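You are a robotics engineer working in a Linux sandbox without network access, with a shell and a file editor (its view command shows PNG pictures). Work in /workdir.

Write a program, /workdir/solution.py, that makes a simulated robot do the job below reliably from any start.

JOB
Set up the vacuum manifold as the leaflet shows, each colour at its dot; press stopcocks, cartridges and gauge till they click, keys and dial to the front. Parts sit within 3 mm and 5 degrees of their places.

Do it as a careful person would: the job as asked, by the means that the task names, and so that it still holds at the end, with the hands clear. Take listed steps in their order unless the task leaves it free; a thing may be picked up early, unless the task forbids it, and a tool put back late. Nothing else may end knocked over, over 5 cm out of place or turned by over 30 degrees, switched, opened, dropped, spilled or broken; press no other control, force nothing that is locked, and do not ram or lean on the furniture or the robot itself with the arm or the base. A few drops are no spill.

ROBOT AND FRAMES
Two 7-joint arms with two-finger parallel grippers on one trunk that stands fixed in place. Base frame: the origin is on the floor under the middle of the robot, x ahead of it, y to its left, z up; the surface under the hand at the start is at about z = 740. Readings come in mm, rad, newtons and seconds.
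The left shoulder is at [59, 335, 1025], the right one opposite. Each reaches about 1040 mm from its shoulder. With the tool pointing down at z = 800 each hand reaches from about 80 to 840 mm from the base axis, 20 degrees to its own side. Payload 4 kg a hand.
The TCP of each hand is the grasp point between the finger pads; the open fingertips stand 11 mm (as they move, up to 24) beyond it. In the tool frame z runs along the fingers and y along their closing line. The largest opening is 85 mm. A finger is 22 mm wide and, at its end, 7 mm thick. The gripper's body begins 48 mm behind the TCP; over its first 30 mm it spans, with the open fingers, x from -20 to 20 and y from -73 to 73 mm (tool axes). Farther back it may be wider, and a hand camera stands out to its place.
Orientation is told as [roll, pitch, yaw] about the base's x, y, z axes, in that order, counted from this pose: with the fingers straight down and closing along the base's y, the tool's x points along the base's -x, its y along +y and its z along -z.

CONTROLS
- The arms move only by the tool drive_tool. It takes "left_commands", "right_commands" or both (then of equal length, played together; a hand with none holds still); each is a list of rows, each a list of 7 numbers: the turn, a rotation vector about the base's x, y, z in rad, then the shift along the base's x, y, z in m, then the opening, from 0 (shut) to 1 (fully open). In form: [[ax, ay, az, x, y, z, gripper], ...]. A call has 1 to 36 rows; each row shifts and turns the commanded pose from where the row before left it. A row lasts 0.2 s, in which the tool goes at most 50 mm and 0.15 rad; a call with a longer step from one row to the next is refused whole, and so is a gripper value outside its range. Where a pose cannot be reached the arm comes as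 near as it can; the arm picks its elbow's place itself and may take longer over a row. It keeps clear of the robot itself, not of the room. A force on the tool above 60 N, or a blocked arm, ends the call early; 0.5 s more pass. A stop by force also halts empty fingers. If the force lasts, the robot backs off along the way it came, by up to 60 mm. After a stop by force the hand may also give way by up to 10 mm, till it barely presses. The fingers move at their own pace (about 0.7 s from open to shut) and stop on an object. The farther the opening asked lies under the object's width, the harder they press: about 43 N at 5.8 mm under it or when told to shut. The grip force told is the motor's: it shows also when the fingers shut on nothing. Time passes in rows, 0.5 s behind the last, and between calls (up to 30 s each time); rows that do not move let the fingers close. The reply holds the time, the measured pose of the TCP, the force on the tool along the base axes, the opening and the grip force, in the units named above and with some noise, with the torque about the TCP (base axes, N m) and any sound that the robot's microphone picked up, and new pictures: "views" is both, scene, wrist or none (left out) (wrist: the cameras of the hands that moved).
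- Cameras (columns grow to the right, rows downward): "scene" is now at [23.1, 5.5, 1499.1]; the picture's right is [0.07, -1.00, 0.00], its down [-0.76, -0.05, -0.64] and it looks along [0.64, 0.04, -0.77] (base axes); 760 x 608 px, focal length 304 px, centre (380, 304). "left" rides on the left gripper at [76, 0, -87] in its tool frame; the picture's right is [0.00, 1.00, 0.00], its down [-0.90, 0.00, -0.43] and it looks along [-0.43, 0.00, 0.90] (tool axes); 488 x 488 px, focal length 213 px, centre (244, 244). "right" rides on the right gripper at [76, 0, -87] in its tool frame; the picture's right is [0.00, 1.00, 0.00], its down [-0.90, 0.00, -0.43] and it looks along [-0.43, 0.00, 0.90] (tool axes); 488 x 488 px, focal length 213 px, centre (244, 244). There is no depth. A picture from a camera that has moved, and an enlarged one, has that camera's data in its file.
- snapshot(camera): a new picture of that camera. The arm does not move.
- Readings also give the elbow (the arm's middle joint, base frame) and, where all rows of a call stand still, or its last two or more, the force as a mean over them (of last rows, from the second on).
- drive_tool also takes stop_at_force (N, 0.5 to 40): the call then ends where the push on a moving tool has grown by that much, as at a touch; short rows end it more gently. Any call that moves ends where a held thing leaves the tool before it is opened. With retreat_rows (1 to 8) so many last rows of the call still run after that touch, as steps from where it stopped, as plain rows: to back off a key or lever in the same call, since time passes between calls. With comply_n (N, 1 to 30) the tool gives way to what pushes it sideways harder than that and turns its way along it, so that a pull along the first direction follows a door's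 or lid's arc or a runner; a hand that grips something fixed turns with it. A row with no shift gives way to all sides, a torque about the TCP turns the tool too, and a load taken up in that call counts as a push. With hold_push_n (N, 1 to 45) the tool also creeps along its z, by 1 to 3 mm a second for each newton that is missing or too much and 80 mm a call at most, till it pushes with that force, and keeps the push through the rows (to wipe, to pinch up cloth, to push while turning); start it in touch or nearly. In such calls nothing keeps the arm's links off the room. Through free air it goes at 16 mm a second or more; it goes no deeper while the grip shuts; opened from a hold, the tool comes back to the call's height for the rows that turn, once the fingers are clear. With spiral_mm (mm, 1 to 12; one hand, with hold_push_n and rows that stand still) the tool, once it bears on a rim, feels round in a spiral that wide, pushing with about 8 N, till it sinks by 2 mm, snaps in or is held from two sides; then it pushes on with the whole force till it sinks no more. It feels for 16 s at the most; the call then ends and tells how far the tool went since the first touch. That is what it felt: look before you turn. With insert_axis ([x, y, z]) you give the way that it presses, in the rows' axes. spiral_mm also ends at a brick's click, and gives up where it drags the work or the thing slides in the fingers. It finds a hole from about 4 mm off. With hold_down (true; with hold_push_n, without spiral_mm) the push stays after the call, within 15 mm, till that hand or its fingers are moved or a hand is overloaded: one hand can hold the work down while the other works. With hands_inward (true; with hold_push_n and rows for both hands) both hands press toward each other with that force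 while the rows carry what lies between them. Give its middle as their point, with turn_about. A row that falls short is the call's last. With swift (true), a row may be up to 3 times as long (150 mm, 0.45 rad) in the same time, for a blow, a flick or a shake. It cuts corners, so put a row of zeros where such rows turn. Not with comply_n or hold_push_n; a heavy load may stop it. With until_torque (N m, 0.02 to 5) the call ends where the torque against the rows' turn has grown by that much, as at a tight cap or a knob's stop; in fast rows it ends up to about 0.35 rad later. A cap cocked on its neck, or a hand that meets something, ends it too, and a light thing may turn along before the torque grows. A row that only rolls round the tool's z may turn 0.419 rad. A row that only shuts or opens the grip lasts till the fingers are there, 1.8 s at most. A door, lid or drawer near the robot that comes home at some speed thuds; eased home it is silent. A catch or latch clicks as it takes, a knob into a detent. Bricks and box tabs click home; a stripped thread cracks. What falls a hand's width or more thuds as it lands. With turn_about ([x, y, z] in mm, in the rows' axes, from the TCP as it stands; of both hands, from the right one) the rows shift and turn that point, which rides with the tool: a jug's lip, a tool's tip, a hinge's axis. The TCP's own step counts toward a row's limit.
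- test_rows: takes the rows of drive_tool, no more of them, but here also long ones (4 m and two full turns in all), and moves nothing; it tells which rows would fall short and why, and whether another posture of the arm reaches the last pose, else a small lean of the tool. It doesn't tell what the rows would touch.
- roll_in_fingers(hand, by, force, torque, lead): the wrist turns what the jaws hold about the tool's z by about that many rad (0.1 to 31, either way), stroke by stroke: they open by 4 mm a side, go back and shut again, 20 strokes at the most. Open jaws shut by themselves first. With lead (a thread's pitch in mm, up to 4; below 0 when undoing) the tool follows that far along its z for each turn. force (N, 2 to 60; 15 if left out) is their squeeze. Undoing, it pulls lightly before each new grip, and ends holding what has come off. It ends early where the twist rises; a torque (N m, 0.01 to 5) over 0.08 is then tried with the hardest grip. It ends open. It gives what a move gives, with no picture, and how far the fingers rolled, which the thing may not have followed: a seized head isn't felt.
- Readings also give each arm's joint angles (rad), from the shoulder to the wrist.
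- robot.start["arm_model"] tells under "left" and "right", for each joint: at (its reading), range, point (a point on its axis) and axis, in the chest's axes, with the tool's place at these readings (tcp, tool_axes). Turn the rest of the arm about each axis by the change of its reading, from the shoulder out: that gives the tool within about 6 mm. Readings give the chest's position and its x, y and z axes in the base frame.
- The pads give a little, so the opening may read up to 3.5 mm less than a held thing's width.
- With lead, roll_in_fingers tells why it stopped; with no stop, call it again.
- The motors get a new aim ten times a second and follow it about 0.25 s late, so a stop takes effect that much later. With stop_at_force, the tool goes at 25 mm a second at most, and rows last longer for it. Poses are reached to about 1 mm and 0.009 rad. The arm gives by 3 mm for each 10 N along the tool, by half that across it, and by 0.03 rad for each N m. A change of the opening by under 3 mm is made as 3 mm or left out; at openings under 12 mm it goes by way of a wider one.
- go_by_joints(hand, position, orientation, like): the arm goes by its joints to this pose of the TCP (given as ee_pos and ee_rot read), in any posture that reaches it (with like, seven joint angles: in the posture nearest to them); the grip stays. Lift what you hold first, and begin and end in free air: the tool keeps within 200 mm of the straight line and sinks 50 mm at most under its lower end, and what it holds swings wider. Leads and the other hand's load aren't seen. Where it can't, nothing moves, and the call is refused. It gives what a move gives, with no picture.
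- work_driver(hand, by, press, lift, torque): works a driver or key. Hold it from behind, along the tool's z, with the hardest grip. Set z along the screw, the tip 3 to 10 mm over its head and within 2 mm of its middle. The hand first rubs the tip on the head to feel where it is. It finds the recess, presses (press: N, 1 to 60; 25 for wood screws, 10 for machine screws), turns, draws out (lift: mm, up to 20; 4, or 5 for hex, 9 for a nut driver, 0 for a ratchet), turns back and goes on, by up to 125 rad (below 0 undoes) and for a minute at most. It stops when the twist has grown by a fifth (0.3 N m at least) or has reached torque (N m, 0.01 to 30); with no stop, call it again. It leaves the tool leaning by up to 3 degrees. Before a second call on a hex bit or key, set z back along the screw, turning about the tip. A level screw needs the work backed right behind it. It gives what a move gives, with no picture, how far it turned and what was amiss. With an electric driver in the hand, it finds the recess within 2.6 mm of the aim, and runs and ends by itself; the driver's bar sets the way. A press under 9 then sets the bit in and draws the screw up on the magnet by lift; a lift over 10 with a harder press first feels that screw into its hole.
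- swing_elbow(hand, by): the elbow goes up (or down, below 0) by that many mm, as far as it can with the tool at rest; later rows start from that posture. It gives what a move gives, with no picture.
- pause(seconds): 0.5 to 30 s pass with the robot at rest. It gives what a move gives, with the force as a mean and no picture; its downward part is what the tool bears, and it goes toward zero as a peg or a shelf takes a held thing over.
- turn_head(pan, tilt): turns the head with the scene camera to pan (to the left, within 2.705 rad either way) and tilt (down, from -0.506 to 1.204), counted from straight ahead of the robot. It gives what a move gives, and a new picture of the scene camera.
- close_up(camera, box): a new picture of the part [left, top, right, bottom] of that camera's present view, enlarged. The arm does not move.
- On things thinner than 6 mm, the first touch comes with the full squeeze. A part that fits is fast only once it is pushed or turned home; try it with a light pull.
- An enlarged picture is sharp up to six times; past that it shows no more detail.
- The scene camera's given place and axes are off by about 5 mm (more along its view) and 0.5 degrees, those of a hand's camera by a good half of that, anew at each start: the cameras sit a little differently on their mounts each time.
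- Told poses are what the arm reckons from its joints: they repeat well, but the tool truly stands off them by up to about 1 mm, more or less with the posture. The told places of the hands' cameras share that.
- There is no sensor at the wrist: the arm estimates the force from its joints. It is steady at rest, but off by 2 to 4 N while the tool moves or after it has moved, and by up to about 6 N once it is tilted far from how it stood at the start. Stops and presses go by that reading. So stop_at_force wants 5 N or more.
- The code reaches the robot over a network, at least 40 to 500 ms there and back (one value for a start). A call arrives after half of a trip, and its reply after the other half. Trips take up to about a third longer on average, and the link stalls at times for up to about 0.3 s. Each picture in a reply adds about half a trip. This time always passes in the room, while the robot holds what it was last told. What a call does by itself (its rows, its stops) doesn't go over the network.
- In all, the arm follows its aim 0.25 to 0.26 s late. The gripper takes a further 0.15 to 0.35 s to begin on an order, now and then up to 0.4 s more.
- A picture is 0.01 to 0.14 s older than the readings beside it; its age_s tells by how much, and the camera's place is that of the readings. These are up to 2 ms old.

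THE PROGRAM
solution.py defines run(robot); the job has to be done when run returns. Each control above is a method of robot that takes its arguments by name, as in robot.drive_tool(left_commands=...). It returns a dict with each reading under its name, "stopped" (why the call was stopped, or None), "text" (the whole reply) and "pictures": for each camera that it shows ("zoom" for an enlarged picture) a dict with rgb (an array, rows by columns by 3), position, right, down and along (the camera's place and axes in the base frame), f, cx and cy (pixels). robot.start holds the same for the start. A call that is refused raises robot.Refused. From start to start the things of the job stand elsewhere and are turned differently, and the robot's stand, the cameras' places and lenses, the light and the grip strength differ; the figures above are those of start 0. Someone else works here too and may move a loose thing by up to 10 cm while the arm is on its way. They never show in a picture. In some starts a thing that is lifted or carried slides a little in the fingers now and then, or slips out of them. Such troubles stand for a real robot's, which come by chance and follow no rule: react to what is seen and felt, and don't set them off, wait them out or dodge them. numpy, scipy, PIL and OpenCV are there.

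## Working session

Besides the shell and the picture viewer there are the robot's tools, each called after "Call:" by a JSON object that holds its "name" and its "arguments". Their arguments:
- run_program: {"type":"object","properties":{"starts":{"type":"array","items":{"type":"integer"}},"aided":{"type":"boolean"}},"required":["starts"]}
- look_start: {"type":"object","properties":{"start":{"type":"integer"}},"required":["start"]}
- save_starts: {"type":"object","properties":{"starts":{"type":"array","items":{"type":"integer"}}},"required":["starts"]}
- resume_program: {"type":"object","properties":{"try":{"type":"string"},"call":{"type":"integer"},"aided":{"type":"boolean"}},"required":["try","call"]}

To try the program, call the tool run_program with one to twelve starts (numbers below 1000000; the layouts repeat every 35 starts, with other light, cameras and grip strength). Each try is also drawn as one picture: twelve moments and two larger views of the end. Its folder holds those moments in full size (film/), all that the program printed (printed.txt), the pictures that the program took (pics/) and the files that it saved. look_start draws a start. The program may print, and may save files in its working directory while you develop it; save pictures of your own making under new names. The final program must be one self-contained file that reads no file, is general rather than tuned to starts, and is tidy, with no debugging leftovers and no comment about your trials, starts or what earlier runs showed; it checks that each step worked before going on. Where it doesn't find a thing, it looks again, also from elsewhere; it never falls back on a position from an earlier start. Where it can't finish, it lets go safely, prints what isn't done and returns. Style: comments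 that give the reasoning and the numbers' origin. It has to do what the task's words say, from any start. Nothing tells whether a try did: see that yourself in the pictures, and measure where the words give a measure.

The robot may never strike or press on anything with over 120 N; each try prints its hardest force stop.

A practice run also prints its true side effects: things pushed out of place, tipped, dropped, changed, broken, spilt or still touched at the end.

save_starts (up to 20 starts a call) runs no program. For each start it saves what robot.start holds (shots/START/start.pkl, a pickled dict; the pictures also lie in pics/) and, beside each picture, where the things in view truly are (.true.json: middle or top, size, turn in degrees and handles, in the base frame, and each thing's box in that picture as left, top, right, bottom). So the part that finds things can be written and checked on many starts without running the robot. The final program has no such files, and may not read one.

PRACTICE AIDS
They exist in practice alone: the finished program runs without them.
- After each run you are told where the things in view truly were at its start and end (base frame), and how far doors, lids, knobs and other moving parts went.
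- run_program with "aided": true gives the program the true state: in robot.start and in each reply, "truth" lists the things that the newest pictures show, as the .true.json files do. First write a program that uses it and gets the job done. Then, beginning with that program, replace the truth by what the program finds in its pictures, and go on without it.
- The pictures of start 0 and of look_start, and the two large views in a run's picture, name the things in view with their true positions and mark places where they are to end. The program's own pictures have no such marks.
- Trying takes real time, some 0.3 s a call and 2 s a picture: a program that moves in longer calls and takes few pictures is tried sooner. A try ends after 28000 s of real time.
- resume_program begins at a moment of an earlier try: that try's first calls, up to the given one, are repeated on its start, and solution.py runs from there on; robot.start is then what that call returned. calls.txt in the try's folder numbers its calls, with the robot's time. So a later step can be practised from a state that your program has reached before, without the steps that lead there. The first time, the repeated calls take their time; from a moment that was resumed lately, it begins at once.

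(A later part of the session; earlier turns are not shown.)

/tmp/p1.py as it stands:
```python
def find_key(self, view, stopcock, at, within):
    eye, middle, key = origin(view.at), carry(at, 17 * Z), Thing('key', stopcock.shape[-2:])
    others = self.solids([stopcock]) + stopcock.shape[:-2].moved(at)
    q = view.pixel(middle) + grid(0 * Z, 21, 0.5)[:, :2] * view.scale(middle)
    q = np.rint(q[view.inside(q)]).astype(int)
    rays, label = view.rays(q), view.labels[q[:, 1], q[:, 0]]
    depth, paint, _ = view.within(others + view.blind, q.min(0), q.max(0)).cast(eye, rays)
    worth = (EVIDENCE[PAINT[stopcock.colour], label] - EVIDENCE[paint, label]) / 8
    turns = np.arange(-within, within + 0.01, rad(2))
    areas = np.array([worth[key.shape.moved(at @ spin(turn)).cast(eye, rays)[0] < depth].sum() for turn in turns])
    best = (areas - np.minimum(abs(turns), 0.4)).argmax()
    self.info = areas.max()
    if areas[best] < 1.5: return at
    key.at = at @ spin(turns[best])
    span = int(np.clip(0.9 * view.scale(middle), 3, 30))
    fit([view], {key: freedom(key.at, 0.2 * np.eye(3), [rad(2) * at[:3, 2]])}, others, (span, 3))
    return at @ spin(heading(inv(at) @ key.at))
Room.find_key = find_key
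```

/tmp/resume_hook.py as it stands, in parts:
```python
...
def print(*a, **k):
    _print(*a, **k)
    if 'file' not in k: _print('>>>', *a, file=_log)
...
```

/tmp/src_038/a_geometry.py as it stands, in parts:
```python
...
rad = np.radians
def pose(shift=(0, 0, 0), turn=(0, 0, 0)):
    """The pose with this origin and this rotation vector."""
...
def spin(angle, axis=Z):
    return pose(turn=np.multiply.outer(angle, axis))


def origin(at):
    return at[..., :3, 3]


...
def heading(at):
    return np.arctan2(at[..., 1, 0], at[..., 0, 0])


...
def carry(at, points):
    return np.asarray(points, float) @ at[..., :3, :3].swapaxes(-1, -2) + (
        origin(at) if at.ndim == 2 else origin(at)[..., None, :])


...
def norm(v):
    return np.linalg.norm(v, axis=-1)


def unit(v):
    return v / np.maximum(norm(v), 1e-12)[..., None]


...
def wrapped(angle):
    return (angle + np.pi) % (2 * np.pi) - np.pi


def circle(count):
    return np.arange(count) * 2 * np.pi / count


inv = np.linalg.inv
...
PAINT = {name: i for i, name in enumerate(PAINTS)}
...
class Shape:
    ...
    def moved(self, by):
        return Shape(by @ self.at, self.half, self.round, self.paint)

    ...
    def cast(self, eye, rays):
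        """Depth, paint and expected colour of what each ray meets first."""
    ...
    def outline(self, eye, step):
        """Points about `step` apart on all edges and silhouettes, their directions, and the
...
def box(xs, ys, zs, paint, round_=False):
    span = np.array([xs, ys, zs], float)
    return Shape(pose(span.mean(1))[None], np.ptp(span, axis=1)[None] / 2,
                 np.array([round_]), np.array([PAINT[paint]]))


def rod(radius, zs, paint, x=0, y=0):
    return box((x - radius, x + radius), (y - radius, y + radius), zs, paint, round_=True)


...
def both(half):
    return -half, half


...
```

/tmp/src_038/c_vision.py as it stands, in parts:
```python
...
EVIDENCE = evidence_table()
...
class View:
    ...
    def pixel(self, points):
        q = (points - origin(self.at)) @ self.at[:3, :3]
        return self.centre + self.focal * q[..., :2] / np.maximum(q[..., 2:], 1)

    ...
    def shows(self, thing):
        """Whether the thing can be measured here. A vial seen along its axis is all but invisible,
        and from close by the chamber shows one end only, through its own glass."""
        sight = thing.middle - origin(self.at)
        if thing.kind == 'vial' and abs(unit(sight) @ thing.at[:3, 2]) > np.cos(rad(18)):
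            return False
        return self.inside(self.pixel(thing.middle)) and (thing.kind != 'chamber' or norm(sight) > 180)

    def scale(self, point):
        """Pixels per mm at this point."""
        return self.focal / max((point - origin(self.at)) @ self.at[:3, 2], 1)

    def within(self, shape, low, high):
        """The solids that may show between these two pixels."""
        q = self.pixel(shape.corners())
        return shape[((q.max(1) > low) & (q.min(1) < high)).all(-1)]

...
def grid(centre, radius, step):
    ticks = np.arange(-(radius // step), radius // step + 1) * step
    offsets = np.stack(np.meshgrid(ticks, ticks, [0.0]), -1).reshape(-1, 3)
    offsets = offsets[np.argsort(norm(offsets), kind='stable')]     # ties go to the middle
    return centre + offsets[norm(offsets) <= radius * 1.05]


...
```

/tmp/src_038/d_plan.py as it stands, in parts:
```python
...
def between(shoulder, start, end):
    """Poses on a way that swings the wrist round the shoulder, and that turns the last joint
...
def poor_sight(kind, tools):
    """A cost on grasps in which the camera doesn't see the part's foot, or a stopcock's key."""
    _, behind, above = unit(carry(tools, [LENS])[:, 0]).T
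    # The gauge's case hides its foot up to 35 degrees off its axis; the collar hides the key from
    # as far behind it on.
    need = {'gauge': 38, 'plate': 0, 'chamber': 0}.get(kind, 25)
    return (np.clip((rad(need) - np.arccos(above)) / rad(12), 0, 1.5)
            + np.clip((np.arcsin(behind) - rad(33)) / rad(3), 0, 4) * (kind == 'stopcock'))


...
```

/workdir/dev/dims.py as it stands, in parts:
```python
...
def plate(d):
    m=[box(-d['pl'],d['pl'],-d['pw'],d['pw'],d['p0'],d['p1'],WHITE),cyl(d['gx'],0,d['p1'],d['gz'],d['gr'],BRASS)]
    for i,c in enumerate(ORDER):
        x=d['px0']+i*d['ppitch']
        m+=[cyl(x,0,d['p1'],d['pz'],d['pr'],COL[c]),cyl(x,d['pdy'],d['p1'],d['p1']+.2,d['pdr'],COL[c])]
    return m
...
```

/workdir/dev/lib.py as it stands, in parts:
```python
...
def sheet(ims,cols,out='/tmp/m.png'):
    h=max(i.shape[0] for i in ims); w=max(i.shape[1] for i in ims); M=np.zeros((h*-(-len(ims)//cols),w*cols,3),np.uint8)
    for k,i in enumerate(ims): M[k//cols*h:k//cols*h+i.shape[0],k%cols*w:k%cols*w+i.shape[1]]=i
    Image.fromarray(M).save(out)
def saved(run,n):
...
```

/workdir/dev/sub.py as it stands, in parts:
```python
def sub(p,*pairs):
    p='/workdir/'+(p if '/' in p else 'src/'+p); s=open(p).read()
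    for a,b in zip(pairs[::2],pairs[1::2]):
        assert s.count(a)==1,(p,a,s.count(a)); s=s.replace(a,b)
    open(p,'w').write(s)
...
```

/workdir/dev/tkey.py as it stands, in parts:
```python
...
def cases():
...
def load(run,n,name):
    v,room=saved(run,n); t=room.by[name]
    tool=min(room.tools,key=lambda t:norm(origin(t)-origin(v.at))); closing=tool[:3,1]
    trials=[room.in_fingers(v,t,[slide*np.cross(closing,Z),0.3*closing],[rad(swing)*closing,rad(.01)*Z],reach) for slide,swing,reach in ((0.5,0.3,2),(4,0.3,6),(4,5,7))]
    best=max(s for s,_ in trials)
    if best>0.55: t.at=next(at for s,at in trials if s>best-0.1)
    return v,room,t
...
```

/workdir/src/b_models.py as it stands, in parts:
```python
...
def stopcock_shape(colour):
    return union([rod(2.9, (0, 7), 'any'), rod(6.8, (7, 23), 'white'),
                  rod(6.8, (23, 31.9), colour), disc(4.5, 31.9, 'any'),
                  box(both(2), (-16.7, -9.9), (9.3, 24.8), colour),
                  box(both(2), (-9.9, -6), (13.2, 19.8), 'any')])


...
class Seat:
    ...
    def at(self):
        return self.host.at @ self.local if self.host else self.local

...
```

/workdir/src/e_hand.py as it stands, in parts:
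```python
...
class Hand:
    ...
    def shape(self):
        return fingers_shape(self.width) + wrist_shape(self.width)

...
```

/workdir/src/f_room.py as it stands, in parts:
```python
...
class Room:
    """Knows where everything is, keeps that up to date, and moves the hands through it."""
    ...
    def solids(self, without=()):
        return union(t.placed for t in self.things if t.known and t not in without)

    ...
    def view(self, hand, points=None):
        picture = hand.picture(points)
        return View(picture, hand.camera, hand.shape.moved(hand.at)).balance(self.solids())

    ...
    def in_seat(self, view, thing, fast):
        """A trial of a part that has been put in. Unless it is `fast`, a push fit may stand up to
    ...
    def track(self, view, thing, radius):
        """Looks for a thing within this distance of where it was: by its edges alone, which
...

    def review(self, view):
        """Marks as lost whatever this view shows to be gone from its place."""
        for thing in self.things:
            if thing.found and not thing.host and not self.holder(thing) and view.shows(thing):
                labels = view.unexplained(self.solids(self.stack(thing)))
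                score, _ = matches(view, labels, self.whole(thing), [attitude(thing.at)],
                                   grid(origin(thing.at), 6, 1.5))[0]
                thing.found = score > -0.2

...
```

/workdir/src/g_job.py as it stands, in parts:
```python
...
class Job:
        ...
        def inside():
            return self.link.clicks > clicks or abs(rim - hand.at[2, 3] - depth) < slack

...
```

```bash
cd /workdir; cat > /tmp/k1.py <<'E'
import sys; sys.path.insert(0,'/workdir/dev'); import tkey; from lib import *
exec(open('/tmp/p1.py').read())
cs=[('040_start7',300,'yellow'),('040_start7',330,'black'),('040_start7',375,'blue'),('041_start2',408,'blue'),('038_start17',365,'blue'),('041_start3',274,'green')]
ims=[]
for run,n,c in cs:
    v,room,t=tkey.load(run,n,c+' stopcock')
    t.at=room.find_key(v,t,t.at,rad(32))
    m=v.pixel(t.middle).astype(int)
    r=int(22*v.scale(t.middle)); k=500/(2*r)
    im=cv2.resize(cv2.getRectSubPix(np.clip(v.rgb*1.3,0,255).astype(np.uint8),(2*r,2*r),tuple(map(float,m))),(500,500),interpolation=cv2.INTER_CUBIC); ims.append(im)
    for p in v.pixel(t.shape[1:-1].moved(t.at).outline(origin(v.at),1.5)[0]): cv2.circle(im,tuple(np.round((p-m)*k+249.5).astype(int).tolist()),1,(255,0,255),-1)
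    print(run,n,np.degrees(heading(t.at)), np.degrees(heading(room.plate.at)))
sheet(ims,3)
E
python3 /tmp/k1.py; grep -v "fit key" runs/041_start2*/log.txt | awk '/^408 /,/^425 /' | cut -c1-200
```

```text
040_start7 300 151.67463091308426 150.56758082829046
040_start7 330 153.36726631705557 150.6010000822475
040_start7 375 152.32790693530563 150.82476597335153
041_start2 408 173.7562299315401 169.4470076103628
038_start17 365 169.51427748498776 169.9983404996459
041_start3 274 -77.45829796497769 -93.81260809251124
408 close_up {'camera': 'right', 'box': [162, 175, 324, 337]}
   fit plate q0.77 d [ 0.5 -0.1  0. ] [ 0.   0.  -0.1] at [517.7 146.4 819. ] 169.3 | err [1.7 1.4 0. ] yaw -1 tilt 0/0
   search plate 21 0.14 [518.3 146.5 819. ]
   fit plate q0.73 d [-0.6 -0.1  0. ] [ 0.   0.  -0.1] at [517.7 146.4 819. ] 169.4 | err [1.7 1.4 0. ] yaw -1 tilt 0/0
   fit blue stopcock q0.67 d [ 0.9 -0.5  0. ] [ 0.  -0.   0.9] at [503.7 142.9 848.5] 170.5 | err [ 2.4  1.8 -0.5] yaw 1 tilt 0/0
   fit blue stopcock q0.48 d [ 0.7 -0.5  0. ] [-0.   0.   5.3] at [503.5 142.9 848.5] 174.9 | err [ 1.9  1.9 -0.5] yaw 6 tilt 0/0
   fit blue stopcock q0.56 d [ 0.8 -0.4  0. ] [ 0.1 -0.   4.1] at [503.5 142.9 848.5] 173.7 | err [ 2.   1.9 -0.5] yaw 5 tilt 0/0
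== enter right cpu85
   rim [501.5 147.5 882.9]
409 t750 r drive 1 [ 0.6  6.2 -0.5] at [501.7, 147.9, 885.7] F [0.3, -0.1, -1.0] w 13.6 46.9
410 t752 r drive 12 [  0.    0.  -21.8] at [501.8, 147.7, 881.1] F [0.0, -1.1, 0.2] w 13.6 46.6 stopped in row 7 (right hand): the force on the tool changed by as much as was asked; the commanded pose
== wiggle cpu85
411 t756 r drive 18 [  0.   0. -12.] at [501.5, 148.8, 875.3] F [-1.6, -1.4, 9.3] w 13.6 46.5 q [0.677, 0.89, -0.262, 1.061, 0.162, 1.094, 0.429] heard: snap
412 t757 r drive 1 [0.  0.  6.2] at [501.0, 148.0, 875.5] F [1.2, 1.0, 1.0] w 13.6 46.7
413 t759 r drive 1 [0. 0. 0.] at [501.0, 148.0, 875.4] F [0.4, 0.0, 0.7] w 18.3 0.0
414 t760 r drive 3 [ 0.   0.  35.2] at [501.1, 147.8, 910.6] F [-0.4, 0.4, -0.2] w 18.3 0.1
== check blue stopcock cpu85
415 t764 r drive 15 [-37.6 -35.4   2.7] at [463.8, 112.7, 912.7] F [0.2, 0.8, 1.7] w 18.3 0.1 q [0.846, 0.632, 0.045, 1.438, -0.063, 0.834, -0.705]
416 t766 r drive 5 [-8.4 -8.5  0.6] at [455.9, 103.8, 913.5] F [-0.1, 0.6, 0.4] w 18.3 0.1
417 close_up {'camera': 'right', 'box': [104, 127, 266, 289]}
   fit plate q0.77 d [-1.3 -1.5  0. ] [0.  0.  0.2] at [516.4 144.9 819. ] 169.5 | err [ 1.4 -1.1  0. ] yaw -1 tilt 0/0
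   search plate 21 0.19 [516.7 146.4 819. ]
   fit plate q0.71 d [-0.2 -1.5  0. ] [ 0.  0. -3.] at [516.5 144.9 819. ] 169.3 | err [ 1.5 -1.1  0. ] yaw -1 tilt 0/0
   fit blue stopcock q0.83 d [ 0.   0.5 -0.4] [-0.2  0.3 -1.8] at [502.9 147.9 837.6] 167.7 | err [ 1.  -0.2 -0.5] yaw -0 tilt 0/0
   fit blue stopcock q0.83 d [ 0.   0.5 -0.5] [ 5.6 -0.9 -1.7] at [502.9 147.9 837.5] 167.7 | err [ 1.  -0.1 -0.6] yaw -0 tilt 0/0
   fit blue stopcock q0.83 d [ 0.1  0.5 -0.6] [ 3.7  4.6 -1.7] at [502.9 147.9 837.4] 167.8 | err [ 1.  -0.1 -0.7] yaw -0 tilt 0/0
   fit blue stopcock q0.83 d [ 0.1  0.5 -0.5] [-2.1  5.8 -1.7] at [503.  147.9 837.5] 167.7 | err [ 1.1 -0.1 -0.5] yaw -0 tilt 0/0
   fit blue stopcock q0.83 d [ 0.   0.5 -0.3] [-5.9  1.4 -1.8] at [502.9 147.9 837.7] 167.7 | err [ 1.  -0.2 -0.3] yaw -0 tilt 0/0
   fit blue stopcock q0.82 d [-0.   0.4 -0.2] [-4.1 -4.  -2.2] at [502.8 147.8 837.8] 167.2 | err [ 1.1 -0.3 -0.2] yaw -1 tilt 0/0
   fit blue stopcock q0.82 d [-0.1  0.4 -0.3] [ 1.7 -5.2 -1.9] at [502.8 147.8 837.7] 167.6 | err [ 1.  -0.2 -0.4] yaw -0 tilt 1/0
   check 0.19
== install gauge cpu86
== pick gauge cpu86
== plan gauge cpu86
   plan right cost 0.3 width (16, 24) spot (0, 0, 32) lean 15 direct
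418 t769 r drive 11 [ 168.1 -241.3  -23.5] at [623.7, -137.6, 890.6] F [0.6, 0.0, -0.3] w 24.5 0.0
419 t771 r drive 6 [  34.1 -129.6  -10.4] at [657.6, -267.3, 879.4] F [-0.2, 0.2, 1.5] w 24.5 0.1
420 snapshot {'camera': 'right'}
   fit gauge q0.96 d [-0.1  1.2  0. ] [ 0.   0.  -0.2] at [ 658.1 -265.9  747. ] -83.4 
== plan gauge cpu86
   plan right cost 0.3 width (16, 24) spot (0, 0, 32) lean 15 direct
421 t773 r drive 5 [  0.8  -1.8 -28.8] at [658.5, -269.6, 850.5] F [0.6, 0.5, 0.4] w 24.5 0.0
422 close_up {'camera': 'right', 'box': [159, 140, 321, 302]}
   fit gauge q0.84 d [-0.1 -0.1  0. ] [0.  0.  0.1] at [ 658. -266.  747.] -83.3 
423 t776 r drive 10 [  0.    0.  -45.1] at [658.6, -268.7, 805.8] F [-0.2, -0.1, 1.6] w 24.5 0.1
424 t777 r drive 1 [0. 0. 0.] at [658.7, -268.7, 805.9] F [0.3, -0.1, 1.8] w 16.1 46.6
425 close_up {'camera': 'right', 'box': [158, 196, 320, 358]}
```

View /tmp/m.png

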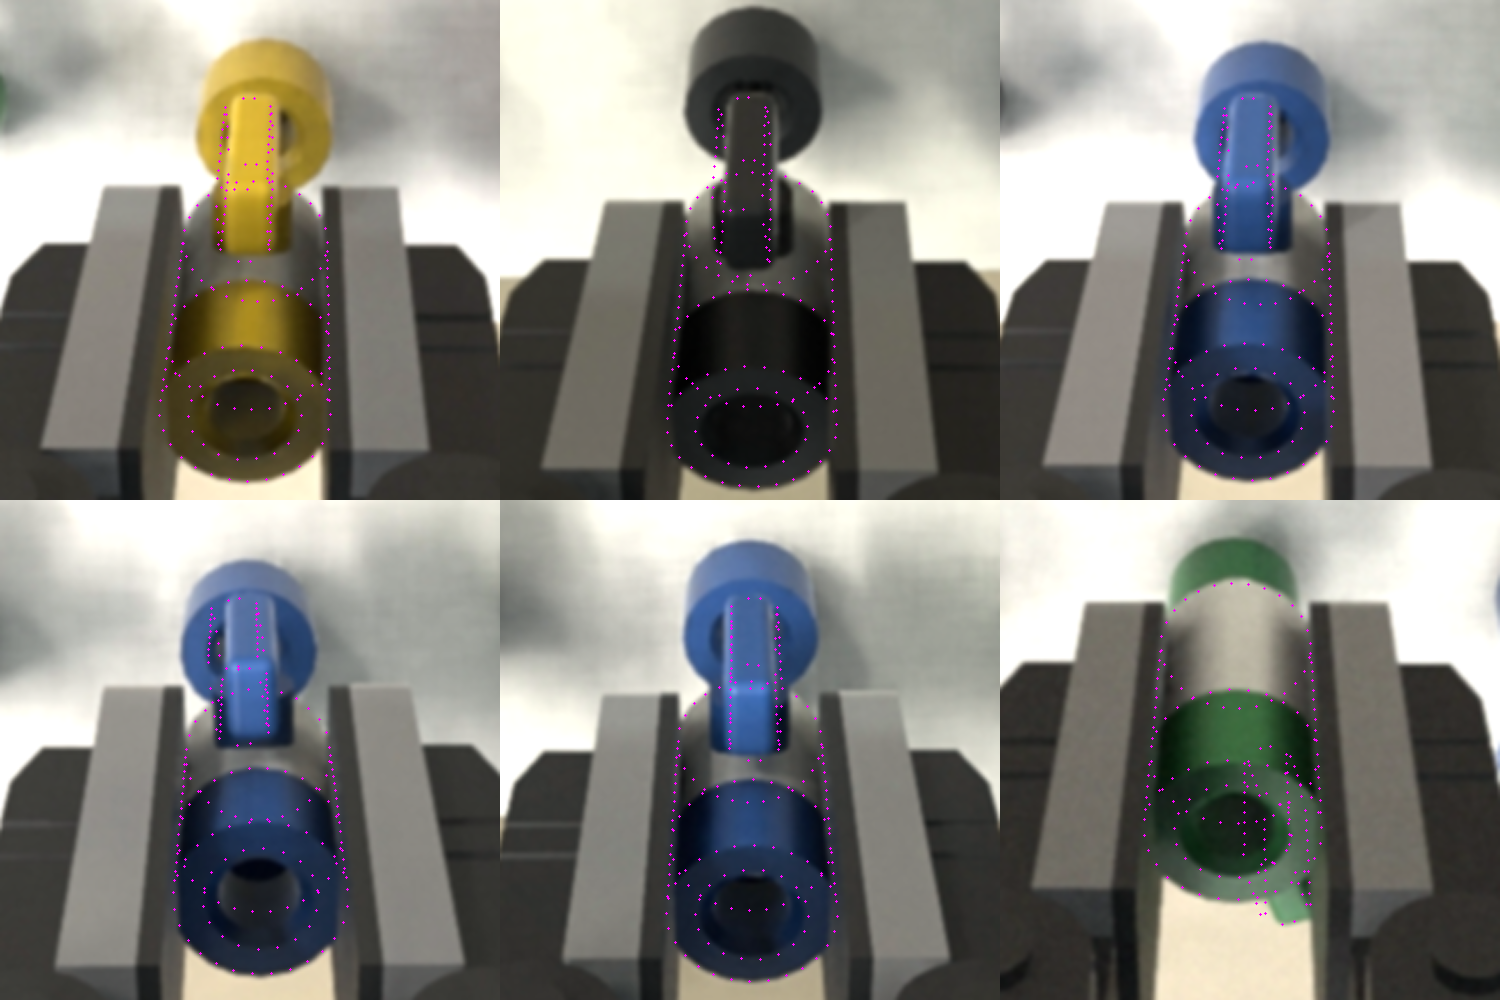

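```bash
cd /workdir; cp -r src /tmp/src_041; python3 - <<'E'
exec(open('/workdir/dev/sub.py').read())
sub('/workdir/src/b_models.py',"""                  box(both(2), (-9.9, -6), (13.2, 19.8), 'any')])""","""                  rod(3.3, (6, 9.9), colour).moved(pose(16.5 * Z, np.pi / 2 * X))])""")
E
time python3 dev/tkey.py /tmp/p1.py | awk '{ if ($0 ~ /!/ || $0 ~ /behind +-/ || $0 ~ /[ -][3-9][] ]/) print }'
```

```text
040 3 219 red s behind  33 T [ 0  0  0 -1 -1  0  0] 9.5 
040 3 243 green behind  32 T [1 1 4 0 1 1 4] 4.5 !
040 3 276 yello behind  33 T [0 0 0 0 0 0 0] 10.0 
040 3 304 black behind  32   [0 0 0 0 0 0 0] 4.9 
040 3 333 blue  behind   7 T [  0  -6   6 -11  11 -20  20] 0.0 !
040 3 355 blue  behind  33 T [0 0 0 0 0 0 0] 6.8 
040 7 228 red s behind  19 T [0 0 0 0 0 0 0] 19.0 
040 7 254 green behind  25 T [0 0 0 0 0 0 0] 13.5 
040 7 278 yello behind  32 T [1 1 1 1 1 1 1] 10.8 
040 7 300 yello behind -32 T [2 2 2 1 1 2 2] 47.1 
040 7 330 black behind -38   [3 3 3 3 3 3 3] 54.5 
040 7 355 blue  behind   1 T [  0  -6   6 -11  11 -20  20] 0.7 !
040 7 375 blue  behind -31 T [3 3 3 2 2 3 3] 45.2 
040 8 226 red s behind  32 T [1 1 1 1 1 1 1] 9.5 
040 8 253 green behind  32 T [1 1 1 1 1 1 1] 9.2 
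040 8 283 yello behind  32 T [1 1 1 1 1 1 1] 9.2 
040 8 311 black behind  32   [0 0 0 0 0 0 0] 9.3 
040 8 343 blue  behind   0 T [  0  -6   6 -11  11 -20  20] 0.0 !
040 8 379 blue  behind  32 T [0 0 0 0 0 0 0] 8.8 
041 10 373 blue  behind  -0 T [8 8 8 7 7 8 8] 99.8 !
041 2 247 red s behind -56 T [-1 -1 -1 -1 -1 -1 -1] 68.8 
041 2 300 yello behind -55 T [-1 -1 -1  0  0 -1 -1] 67.9 
041 2 333 black behind -56   [0 0 0 0 0 0 0] 66.6 
041 2 363 blue  behind   7 T [  0  -6   6 -11  11 -20  20] -0.2 !
041 2 384 blue  behind -25 T [-1 -1 -1  0  0 -1 -1] 53.7 
041 2 408 blue  behind -25 T [4 4 4 4 4 4 4] 37.6 !
041 3 251 red s behind  32 T [-1 -1 -1 -1  0 -1 -1] 9.0 
041 3 274 green behind  33 T [-2 -3  1 -3  1 -3  1] 6.8 
041 3 279 green behind  31 T [ 0 -3  1 -3  1 -3  1] 1.5 
041 3 326 yello behind  32 T [0 0 0 0 0 0 0] 10.0 
041 3 353 black behind  33   [0 0 0 0 0 0 0] 4.9 
041 3 385 blue  behind   7 T [  0  -6   6 -11  11 -20  20] 0.0 !
041 3 408 blue  behind  32 T [0 0 0 0 0 0 0] 5.0 
041 4 257 red s behind  32 T [-1 -1 -1 -1 -1 -1 -1] 9.5 
041 4 286 green behind  33 T [0 0 0 0 0 0 0] 4.0 
041 4 321 yello behind  25 T [-1 -1 -1 -1 -1 -1 -1] 11.5 
041 4 358 black behind  26   [0 0 0 0 0 0 0] 7.5 
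041 4 390 blue  behind   6 T [  0  -6   6 -11  11 -20  20] 0.0 !
041 4 417 blue  behind  33 T [0 0 0 0 0 0 0] 5.0 
041 6 218 red s behind  32 T [1 1 1 1 1 1 1] 10.5 
041 6 248 green behind  31 T [1 1 1 1 1 1 1] 7.8 
041 6 275 yello behind  31 T [0 0 0 0 0 0 0] 12.5 
041 6 297 yello behind  31 T [0 0 0 0 0 0 0] 9.8 
041 6 331 black behind  24   [0 0 0 0 0 0 0] 10.0 
041 6 363 blue  behind   6 T [  0  -6   6 -11  11 -20  20] 0.0 !
041 6 389 blue  behind  32 T [1 1 1 1 1 1 1] 7.2 
038 17 343 blue  behind  -1 T [3 3 3 2 2 3 3] 6.0 
038 17 365 blue  behind -32 T [-3 -3 -3 -3 -3 -3 -3] 44.4 
038 7 226 red s behind  19 T [0 0 0 0 0 0 0] 15.2 
038 7 257 green behind  25 T [0 0 0 0 0 0 0] 14.0 
038 7 290 yello behind  31 T [0 0 0 0 0 0 0] 10.0 
038 7 312 yello behind -31 T [1 1 1 2 2 1 1] 47.1 
038 7 337 black behind -38   [0 0 0 3 3 0 0] 55.2 
038 7 362 blue  behind   2 T [  0  -6   6 -11  11 -20  20] 0.4 !
038 7 380 blue  behind -31 T [2 2 2 2 2 2 2] 45.0 
038 9 262 red s behind  24 T [0 0 0 0 0 0 0] 17.5 
038 9 294 green behind  23 T [-1 -1 -1 -1 -1 -1 -1] 5.8 
038 9 321 yello behind  32 T [1 1 1 1 1 1 1] 9.2 
038 9 344 yello behind  23 T [0 0 0 0 0 0 0] 15.5 
038 9 375 black behind  24   [0 0 0 0 0 0 0] 11.7 
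038 9 403 blue  behind  -1 T [1 1 1 2 2 1 1] 7.6 
038 9 426 blue  behind  24 T [0 0 0 0 0 0 0] 5.1 Traceback (most recent call last):
  File "<stdin>", line 2, in <module>
  File "<string>", line 2, in sub
FileNotFoundError: [Errno 2] No such file or directory: '/workdir//workdir/src/b_models.py'

real	0m54.253s
user	0m53.172s
sys	0m1.203s
```

```bash
cd /workdir; cat dev/sub.py; python3 - <<'E'
exec(open('/workdir/dev/sub.py').read())
sub('src/b_models.py',"""                  box(both(2), (-9.9, -6), (13.2, 19.8), 'any')])""","""                  rod(3.3, (6, 9.9), colour).moved(pose(16.5 * Z, np.pi / 2 * X))])""")
E
python3 dev/tkey.py /tmp/p1.py | grep -E '!|behind +-'
```

```text
def sub(p,*pairs):
    p='/workdir/'+(p if '/' in p else 'src/'+p); s=open(p).read()
    for a,b in zip(pairs[::2],pairs[1::2]):
        assert s.count(a)==1,(p,a,s.count(a)); s=s.replace(a,b)
    open(p,'w').write(s)
def between(p,a,b,new):
    "replace from the start of a up to the start of b"
    p='/workdir/'+(p if '/' in p else 'src/'+p); s=open(p).read()
    assert s.count(a)==1,(p,a,s.count(a)); i=s.index(a); j=s.index(b,i+1) if b else len(s)
    open(p,'w').write(s[:i]+new+s[j:])
040 3 243 green behind  32 T [1 1 4 0 1 1 4] 4.5 !
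040 3 333 blue  behind   7 T [  0  -6   6 -11  11 -20  20] 0.0 !
040 7 300 yello behind -32 T [1 1 1 4 4 1 1] 54.1 !
040 7 330 black behind -38   [0 0 0 0 0 0 0] 64.8 
040 7 355 blue  behind   1 T [  0  -6   6 -11  11 -20  20] 0.6 !
040 7 375 blue  behind -31 T [1 1 1 0 0 1 1] 52.9 
040 8 343 blue  behind   0 T [  0  -6   6 -11  11 -20  20] 0.0 !
041 10 373 blue  behind  -0 T [7 7 7 7 7 7 7] 100.6 !
041 2 247 red s behind -56 T [-1 -1 -1 -1 -1 -1 -1] 77.4 
041 2 300 yello behind -55 T [-1 -1 -1  0  0 -1 -1] 81.4 
041 2 333 black behind -56   [0 0 0 0 0 0 0] 79.0 
041 2 363 blue  behind   7 T [  0  -6   6 -11  11 -20  20] -0.2 !
041 2 384 blue  behind -25 T [1 1 1 1 1 1 1] 64.4 
041 2 408 blue  behind -25 T [-1 -1 -1  1  1 -1 -1] 46.1 
041 3 385 blue  behind   7 T [  0  -6   6 -11  11 -20  20] 0.0 !
041 4 390 blue  behind   6 T [  0  -6   6 -11  11 -20  20] 0.0 !
041 6 363 blue  behind   6 T [  0  -6   6 -11  11 -20  20] 0.0 !
038 17 343 blue  behind  -1 T [1 1 1 0 0 1 1] 5.9 
038 17 365 blue  behind -32 T [1 1 1 1 1 1 1] 54.5 
038 7 312 yello behind -31 T [3 3 3 2 2 3 3] 53.9 
038 7 337 black behind -38   [4 4 4 1 1 4 4] 63.8 !
038 7 362 blue  behind   2 T [  0  -6   6 -11  11 -20  20] 0.4 !
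038 7 380 blue  behind -31 T [4 4 4 0 0 4 4] 53.4 !
038 9 403 blue  behind  -1 T [1 1 1 1 2 1 1] 8.2 
```

```bash
cd /workdir; cat > /tmp/k2.py <<'E'
import sys; sys.path.insert(0,'/workdir/dev'); import tkey; from lib import *
exec(open('/tmp/p1.py').read().replace("self.info = areas.max()","self.info = areas, turns[best]"))
for run,n,name,true in tkey.cases():
    v,room,t=tkey.load(run,n,name)
    s=carry(inv(t.at),origin(v.at))
    if unit(s)[1]>-0.2 and (run,n)!=('040_start3',243): continue
    ref=np.degrees(heading(t.at)) if true is None else true
    start=t.at@spin(rad(ref)-heading(t.at)); at=room.find_key(v,t,start,rad(32))
    tool=min(room.tools,key=lambda t:norm(origin(t)-origin(v.at)))
    print(run,n,name[:4],'coarse',np.degrees(room.info[1]).round(),'fine',np.degrees(heading(inv(start)@at)).round(1),room.info[0][12:21].round(), 'lat',carry(inv(tool),origin(t.at)).round(1))
E
python3 /tmp/k2.py
```

```text
040_start3 243 gree coarse 0.0 fine 0.5 [1. 2. 2. 4. 4. 4. 4. 4. 3.] lat [ 0.3 -0.6 37.6]
040_start7 300 yell coarse 2.0 fine 0.5 [44. 48. 51. 52. 54. 54. 54. 49. 43.] lat [-0.3  0.6 36.3]
040_start7 330 blac coarse 0.0 fine -0.0 [56. 59. 61. 63. 65. 61. 58. 52. 48.] lat [ 2.6  0.3 38.3]
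040_start7 375 blue coarse 2.0 fine 0.8 [39. 43. 44. 48. 50. 53. 51. 48. 40.] lat [ 1.3  0.5 36.9]
041_start2 247 red  coarse -2.0 fine -1.0 [49. 62. 72. 77. 77. 68. 56. 46. 36.] lat [14.6  0.2 36.9]
041_start2 300 yell coarse 0.0 fine -0.7 [50. 57. 66. 76. 81. 73. 64. 54. 42.] lat [15.4  0.3 37.6]
041_start2 333 blac coarse 0.0 fine -0.1 [60. 66. 72. 74. 79. 72. 61. 53. 44.] lat [15.4  0.1 37. ]
041_start2 384 blue coarse 0.0 fine 0.6 [37. 46. 53. 61. 64. 57. 49. 42. 34.] lat [-1.5  1.6 38.3]
041_start2 408 blue coarse -2.0 fine -1.1 [36. 38. 42. 46. 46. 46. 44. 43. 40.] lat [-2.7  2.2 37.9]
038_start17 365 blue coarse 2.0 fine 1.1 [44. 49. 50. 51. 51. 54. 51. 49. 44.] lat [ 1.2 -0.2 36. ]
038_start7 312 yell coarse 2.0 fine 2.7 [44. 47. 49. 53. 54. 54. 53. 47. 42.] lat [ 0.1  0.4 36.4]
038_start7 337 blac coarse 2.0 fine 3.8 [57. 61. 62. 63. 63. 64. 60. 54. 49.] lat [ 1.7  0.1 38. ]
038_start7 380 blue coarse 2.0 fine 3.6 [41. 44. 46. 47. 51. 53. 51. 47. 42.] lat [-0.1  0.2 36.1]
```

```bash
cd /workdir; cat > /tmp/p1.py <<'E'
def find_key(self, view, stopcock, at, within):
    eye, middle = origin(view.at), carry(at, 17 * Z)
    q = view.pixel(middle) + grid(0 * Z, 21, 0.4)[:, :2] * view.scale(middle)
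    q = np.rint(q[view.inside(q)]).astype(int)
    rays, label = view.rays(q), view.labels[q[:, 1], q[:, 0]]
    others = self.solids([stopcock]) + view.blind + stopcock.shape[:-2].moved(at)
    depth, paint, _ = view.within(others, q.min(0), q.max(0)).cast(eye, rays)
    worth = (EVIDENCE[PAINT[stopcock.colour], label] - EVIDENCE[paint, label]) * 0.08
    turns = np.arange(-within, within + 0.01, rad(2))
    areas = np.array([worth[stopcock.shape[-2:].moved(at @ spin(turn)).cast(eye, rays)[0] < depth].sum() for turn in turns])
    self.info = areas.max()
    if areas.max() < 1.5: return at
    aside = wrapped(turns - turns[areas.argmax()])
    weights = np.maximum(areas - 0.7 * areas.max(), 0) * (abs(aside) < rad(15))
    return at @ spin(turns[areas.argmax()] + np.average(aside, weights=weights))
Room.find_key = find_key
E
python3 dev/tkey.py /tmp/p1.py | cut -c1-70 | sed 's/behind//' | paste - - 
```

```text
040 3 219 red s   33 T [0 0 0 0 0 0 0] 8.8 	040 3 243 green   32 T [1 1 1 1 1 1 1] 4.6 
040 3 276 yello   33 T [0 0 0 0 0 0 0] 10.6 	040 3 304 black   32   [1 1 1 1 1 1 1] 4.5 
040 3 333 blue     7 T [  0  -6   6 -11  11 -20  20] 0.0 !	040 3 355 blue    33 T [0 0 0 0 0 0 0] 6.7 
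040 7 228 red s   19 T [-1 -1 -1  0  0 -1 -1] 17.8 	040 7 254 green   25 T [0 0 0 0 0 0 0] 12.5 
040 7 278 yello   32 T [0 0 0 0 0 0 0] 10.2 	040 7 300 yello  -32 T [0 0 0 0 0 0 0] 55.2 
040 7 330 black  -38   [-1 -1 -1 -1 -1 -1 -1] 61.7 	040 7 355 blue     1 T [  0  -6   6 -11  11 -20  20] 0.3 !
040 7 375 blue   -31 T [1 1 1 1 1 1 1] 48.7 	040 8 226 red s   32 T [2 2 2 2 2 2 2] 10.4 
040 8 253 green   32 T [1 1 1 1 1 1 1] 9.8 	040 8 283 yello   32 T [1 1 1 1 1 1 1] 9.0 
040 8 311 black   32   [0 0 0 0 0 0 0] 8.9 	040 8 343 blue     0 T [  0  -6   6 -11  11 -20  20] 0.0 !
040 8 379 blue    32 T [0 0 0 0 0 0 0] 9.8 	041 10 234 red s   32 T [1 1 1 0 0 1 1] 8.8 
041 10 270 green   31 T [1 1 1 0 0 1 1] 2.2 	041 10 297 yello   24 T [ 0  0  0 -1 -1  0  0] 16.2 
041 10 342 black   31   [0 0 0 0 0 0 0] 4.7 	041 10 373 blue    -0 T [6 6 6 6 6 4 6] 105.1 !
041 10 396 blue    31 T [1 1 1 2 2 1 1] 3.2 	041 2 247 red s  -56 T [-1 -1 -1 -1 -1 -1 -1] 76.6 
041 2 273 green   24 T [-2 -2 -2 -2 -2 -2 -2] 15.2 	041 2 300 yello  -55 T [0 0 0 0 0 0 0] 79.6 
041 2 333 black  -56   [-1 -1 -1 -1 -1 -1 -1] 82.8 	041 2 363 blue     7 T [  0  -6   6 -11  11 -20  20] -0.1 !
041 2 384 blue   -25 T [ 0  0  0 -1 -1  0  0] 62.2 	041 2 408 blue   -25 T [1 1 1 1 1 1 1] 44.4 
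041 3 251 red s   32 T [-1 -1 -1 -1 -1 -1 -1] 8.0 	041 3 274 green   33 T [0 0 0 0 0 0 0] 6.2 
041 3 279 green   31 T [0 0 0 0 0 0 0] 2.6 	041 3 326 yello   32 T [1 1 1 1 1 1 1] 9.1 
041 3 353 black   33   [0 0 0 0 0 0 0] 5.3 	041 3 385 blue     7 T [  0  -6   6 -11  11 -20  20] 0.0 !
041 3 408 blue    32 T [0 0 0 0 0 0 0] 5.8 	041 4 257 red s   32 T [-1 -1 -1 -1 -1 -1 -1] 7.4 
041 4 286 green   33 T [0 0 0 1 1 0 0] 4.5 	041 4 321 yello   25 T [-1 -1 -1 -1 -1 -1 -1] 12.8 
041 4 358 black   26   [1 1 1 1 1 1 1] 7.6 	041 4 390 blue     6 T [  0  -6   6 -11  11 -20  20] 0.0 !
041 4 417 blue    33 T [1 1 1 1 1 1 1] 4.6 	041 6 218 red s   32 T [1 1 1 0 0 1 1] 10.4 
041 6 248 green   31 T [1 1 1 1 1 1 1] 8.0 	041 6 275 yello   31 T [1 1 1 1 1 1 1] 11.8 
041 6 297 yello   31 T [0 0 0 0 0 0 0] 10.7 	041 6 331 black   24   [1 1 1 1 1 1 1] 10.3 
041 6 363 blue     6 T [  0  -6   6 -11  11 -20  20] 0.0 !	041 6 389 blue    32 T [1 1 1 1 1 1 1] 8.3 
038 17 220 red s   25 T [0 0 0 0 0 0 0] 16.5 	038 17 247 green   32 T [0 0 0 0 0 0 0] 9.0 
038 17 293 yello   32 T [1 1 1 1 1 1 1] 8.8 	038 17 319 black   25   [0 0 0 0 0 0 0] 14.7 
038 17 343 blue    -1 T [5 5 5 4 4 5 5] 5.8 !	038 17 365 blue   -32 T [0 0 0 0 0 0 0] 52.1 
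038 7 226 red s   19 T [-1 -1 -1  0  0 -1 -1] 15.9 	038 7 257 green   25 T [0 0 0 0 0 0 0] 14.1 
038 7 290 yello   31 T [0 0 0 0 0 0 0] 9.0 	038 7 312 yello  -31 T [0 0 0 0 0 0 0] 55.6 
038 7 337 black  -38   [-2 -2 -2 -2 -2 -2 -2] 64.7 	038 7 362 blue     2 T [  0  -6   6 -11  11 -20  20] 0.7 !
038 7 380 blue   -31 T [0 0 0 0 0 0 0] 54.2 	038 9 262 red s   24 T [0 0 0 0 0 0 0] 18.2 
038 9 294 green   23 T [-1 -1 -1 -1 -1 -1 -1] 5.8 	038 9 321 yello   32 T [1 1 1 1 1 1 1] 10.1 
038 9 344 yello   23 T [2 2 2 2 2 2 2] 16.0 	038 9 375 black   24   [0 0 0 0 0 0 0] 12.7 
038 9 403 blue    -1 T [3 3 3 3 3 3 3] 8.5 	038 9 426 blue    24 T [1 1 1 0 0 1 1] 4.3 
bad 62	
```

```bash
cd /workdir; python3 - <<'E'
exec(open('/workdir/dev/sub.py').read())
between('f_room.py','    def find_key(self','    def review(self','''    def find_key(self, view, stopcock, at, within):
        """This pose of a stopcock, turned by up to `within` to where its key shows. The body fits
        whichever way the small key points, so each turn is rated by the area, in square mm, in
        which the key would explain the picture better than what is behind it."""
        eye, middle, key = origin(view.at), carry(at, 17 * Z), stopcock.shape[-2:]
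        q = view.pixel(middle) + grid(0 * Z, 21, 0.4)[:, :2] * view.scale(middle)
        q = np.rint(q[view.inside(q)]).astype(int)
        if not len(q):
            return at
        rays, label = view.rays(q), view.labels[q[:, 1], q[:, 0]]
        others = self.solids([stopcock]) + view.blind + stopcock.shape[:-2].moved(at)
        depth, paint, _ = others.cast(eye, rays)
        worth = 0.4 ** 2 * (EVIDENCE[PAINT[stopcock.colour], label] - EVIDENCE[paint, label]) / 2
        turns = np.arange(-within, within + 0.01, rad(2))
        areas = np.array([worth[key.moved(at @ spin(turn)).cast(eye, rays)[0] < depth].sum() for turn in turns])
        if areas.max() < 1.5:       # it is hidden
            return at
        # The peak is flat, so its middle is taken.
        peak = turns[areas.argmax()]
        aside = wrapped(turns - peak)
        weights = np.maximum(areas - 0.7 * areas.max(), 0) * (abs(aside) < rad(15))
        return at @ spin(peak + np.average(aside, weights=weights))

''')
sub('f_room.py',"depth, paint, _ = others.cast(eye, rays)","depth, paint, _ = view.within(others, q.min(0), q.max(0)).cast(eye, rays)")
sub('d_plan.py',"""    # The gauge's case hides its foot up to 35 degrees off its axis; the collar hides the key from
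    # as far behind it on.
""","""    # The gauge's case hides its foot up to 35 degrees off its axis. The collar hides a third of
    # the key from 25 degrees behind it, and all of it from 45.
""","np.clip((np.arcsin(behind) - rad(33)) / rad(3), 0, 4)","np.clip((np.arcsin(behind) - rad(25)) / rad(6), 0, 4)")
E
cat > /tmp/k3.py <<'E'
import sys,re,time; sys.path.insert(0,'/workdir/dev'); from lib import *
out=[]
for f in sorted(glob.glob('/workdir/runs/04[0-9]_start*/log.txt')):
    L=open(f).read().split('\n'); run=f.split('/')[3]; ctx=None
    for i,l in enumerate(L):
        if l.startswith('== '): ctx=l
        if re.match(r'\d+ (snapshot|close_up)',l): n=int(l.split()[0]); kind=l.split()[1]
        if l.startswith('   fit key') and 'fit key' not in L[i-1] and 'stopcock' in L[i-1]:
            name=' '.join(L[i-1].split()[1:3])
            if kind=='snapshot':
                nxt=[m for m in (re.match(r'   fit %s q(\d\.\d+).*at \[[^\]]*\] (\S+) \| err .* yaw (\S+)'%name,x) for x in L[i:i+120]) if m]
                if not nxt: continue
                true=float(nxt[0][2])-float(nxt[0][3]); v,room=saved(run,n); t=room.by[name]
                if t.fallen: continue
                room.track(v,t,12); t0=time.time(); at=room.find_key(v,t,t.at@spin(1.),np.pi)
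                out.append(('glance',run,n,name,np.degrees(wrapped(heading(at)-rad(true))).round(),round(time.time()-t0,1)))
            elif 'check' in ctx:
                m=re.match(r'   fit %s q(\d\.\d+).*at \[[^\]]*\] (\S+) \| err .* yaw (\S+)'%name,L[i-1])
                if not m: continue
                true=float(m[2])-float(m[3]); v,room=saved(run,n); t=room.by[name]
                old=t.at; room.track(v,room.plate,5); s,at=room.in_seat(v,t,True); at=room.find_key(v,t,at,rad(32))
                out.append(('check',run,n,name,np.degrees(wrapped(heading(at)-rad(true))).round(),0))
for k in ('glance','check'):
    e=[o for o in out if o[0]==k]; print(k,[int(o[4]) for o in e], max(o[5] for o in e)); print([o[1:5] for o in e if abs(o[4])>4])
E
python3 /tmp/k3.py
```

```text
glance [0, 0, -1, 3, 56, 1, 2, 0, -1, 4, -2, 1, 0, 1, -4, 1, 0, 0, 1, 1, 57, -1, -1, 1, 5, -1, 1, 1, -2, 0, 1, 57, -1, -2, -3, 1, 57, 0, 0, -1, 0, 0, 0, 0, 0, 0, 0, 1, 0, 0, -1, 0, 1, 0, 2, -1] 0.5
[('040_start3', 341, 'blue stopcock', np.float64(56.0)), ('041_start10', 383, 'blue stopcock', np.float64(57.0)), ('041_start2', 346, 'blue stopcock', np.float64(5.0)), ('041_start3', 394, 'blue stopcock', np.float64(57.0)), ('041_start4', 401, 'blue stopcock', np.float64(57.0))]
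check [0, -1, -1, 0, 0, 0, 0, -1, 1, 1, 1, 0, 2, 1, 0, 0, -1, 1, 0, 2, 0, 0, 0, 0, 1, 0, 0, 0, 0, -1, -1, -2, -2, -1, -1, 0] 0
[]
```

```bash
cd /workdir; cat > /tmp/k1.py <<'E'
import sys; sys.path.insert(0,'/workdir/dev'); from lib import *
cs=[('040_start3',341,'blue'),('041_start10',383,'blue'),('041_start3',394,'blue'),('041_start4',401,'blue')]
ims=[];lab=[]
for run,n,c in cs:
    v,room=saved(run,n); t=room.by[c+' stopcock']; room.track(v,t,12)
    m=v.pixel(t.middle).astype(int)
    r=int(30*v.scale(t.middle)); k=350/(2*r)
    im=cv2.resize(cv2.getRectSubPix(np.clip(v.rgb*1.3,0,255).astype(np.uint8),(2*r,2*r),tuple(map(float,m))),(350,350),interpolation=cv2.INTER_CUBIC); ims.append(im)
    lab.append(cv2.resize(LAB[v.labels[m[1]-r:m[1]+r,m[0]-r:m[0]+r]].astype(np.uint8),(350,350),interpolation=cv2.INTER_NEAREST))
    for p in v.pixel(t.shape[1:-1].moved(t.at).outline(origin(v.at),3)[0]): cv2.circle(im,tuple(np.round((p-m)*k+174.5).astype(int).tolist()),1,(255,0,255),-1)
    print(run,n,unit(carry(inv(t.at),origin(v.at))))
sheet(ims+lab,4)
E
python3 /tmp/k1.py
```

```text
040_start3 341 [0.02 0.41 0.91]
041_start10 383 [-0.01  0.4   0.92]
041_start3 394 [0.02 0.41 0.91]
041_start4 401 [0.05 0.4  0.91]
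```

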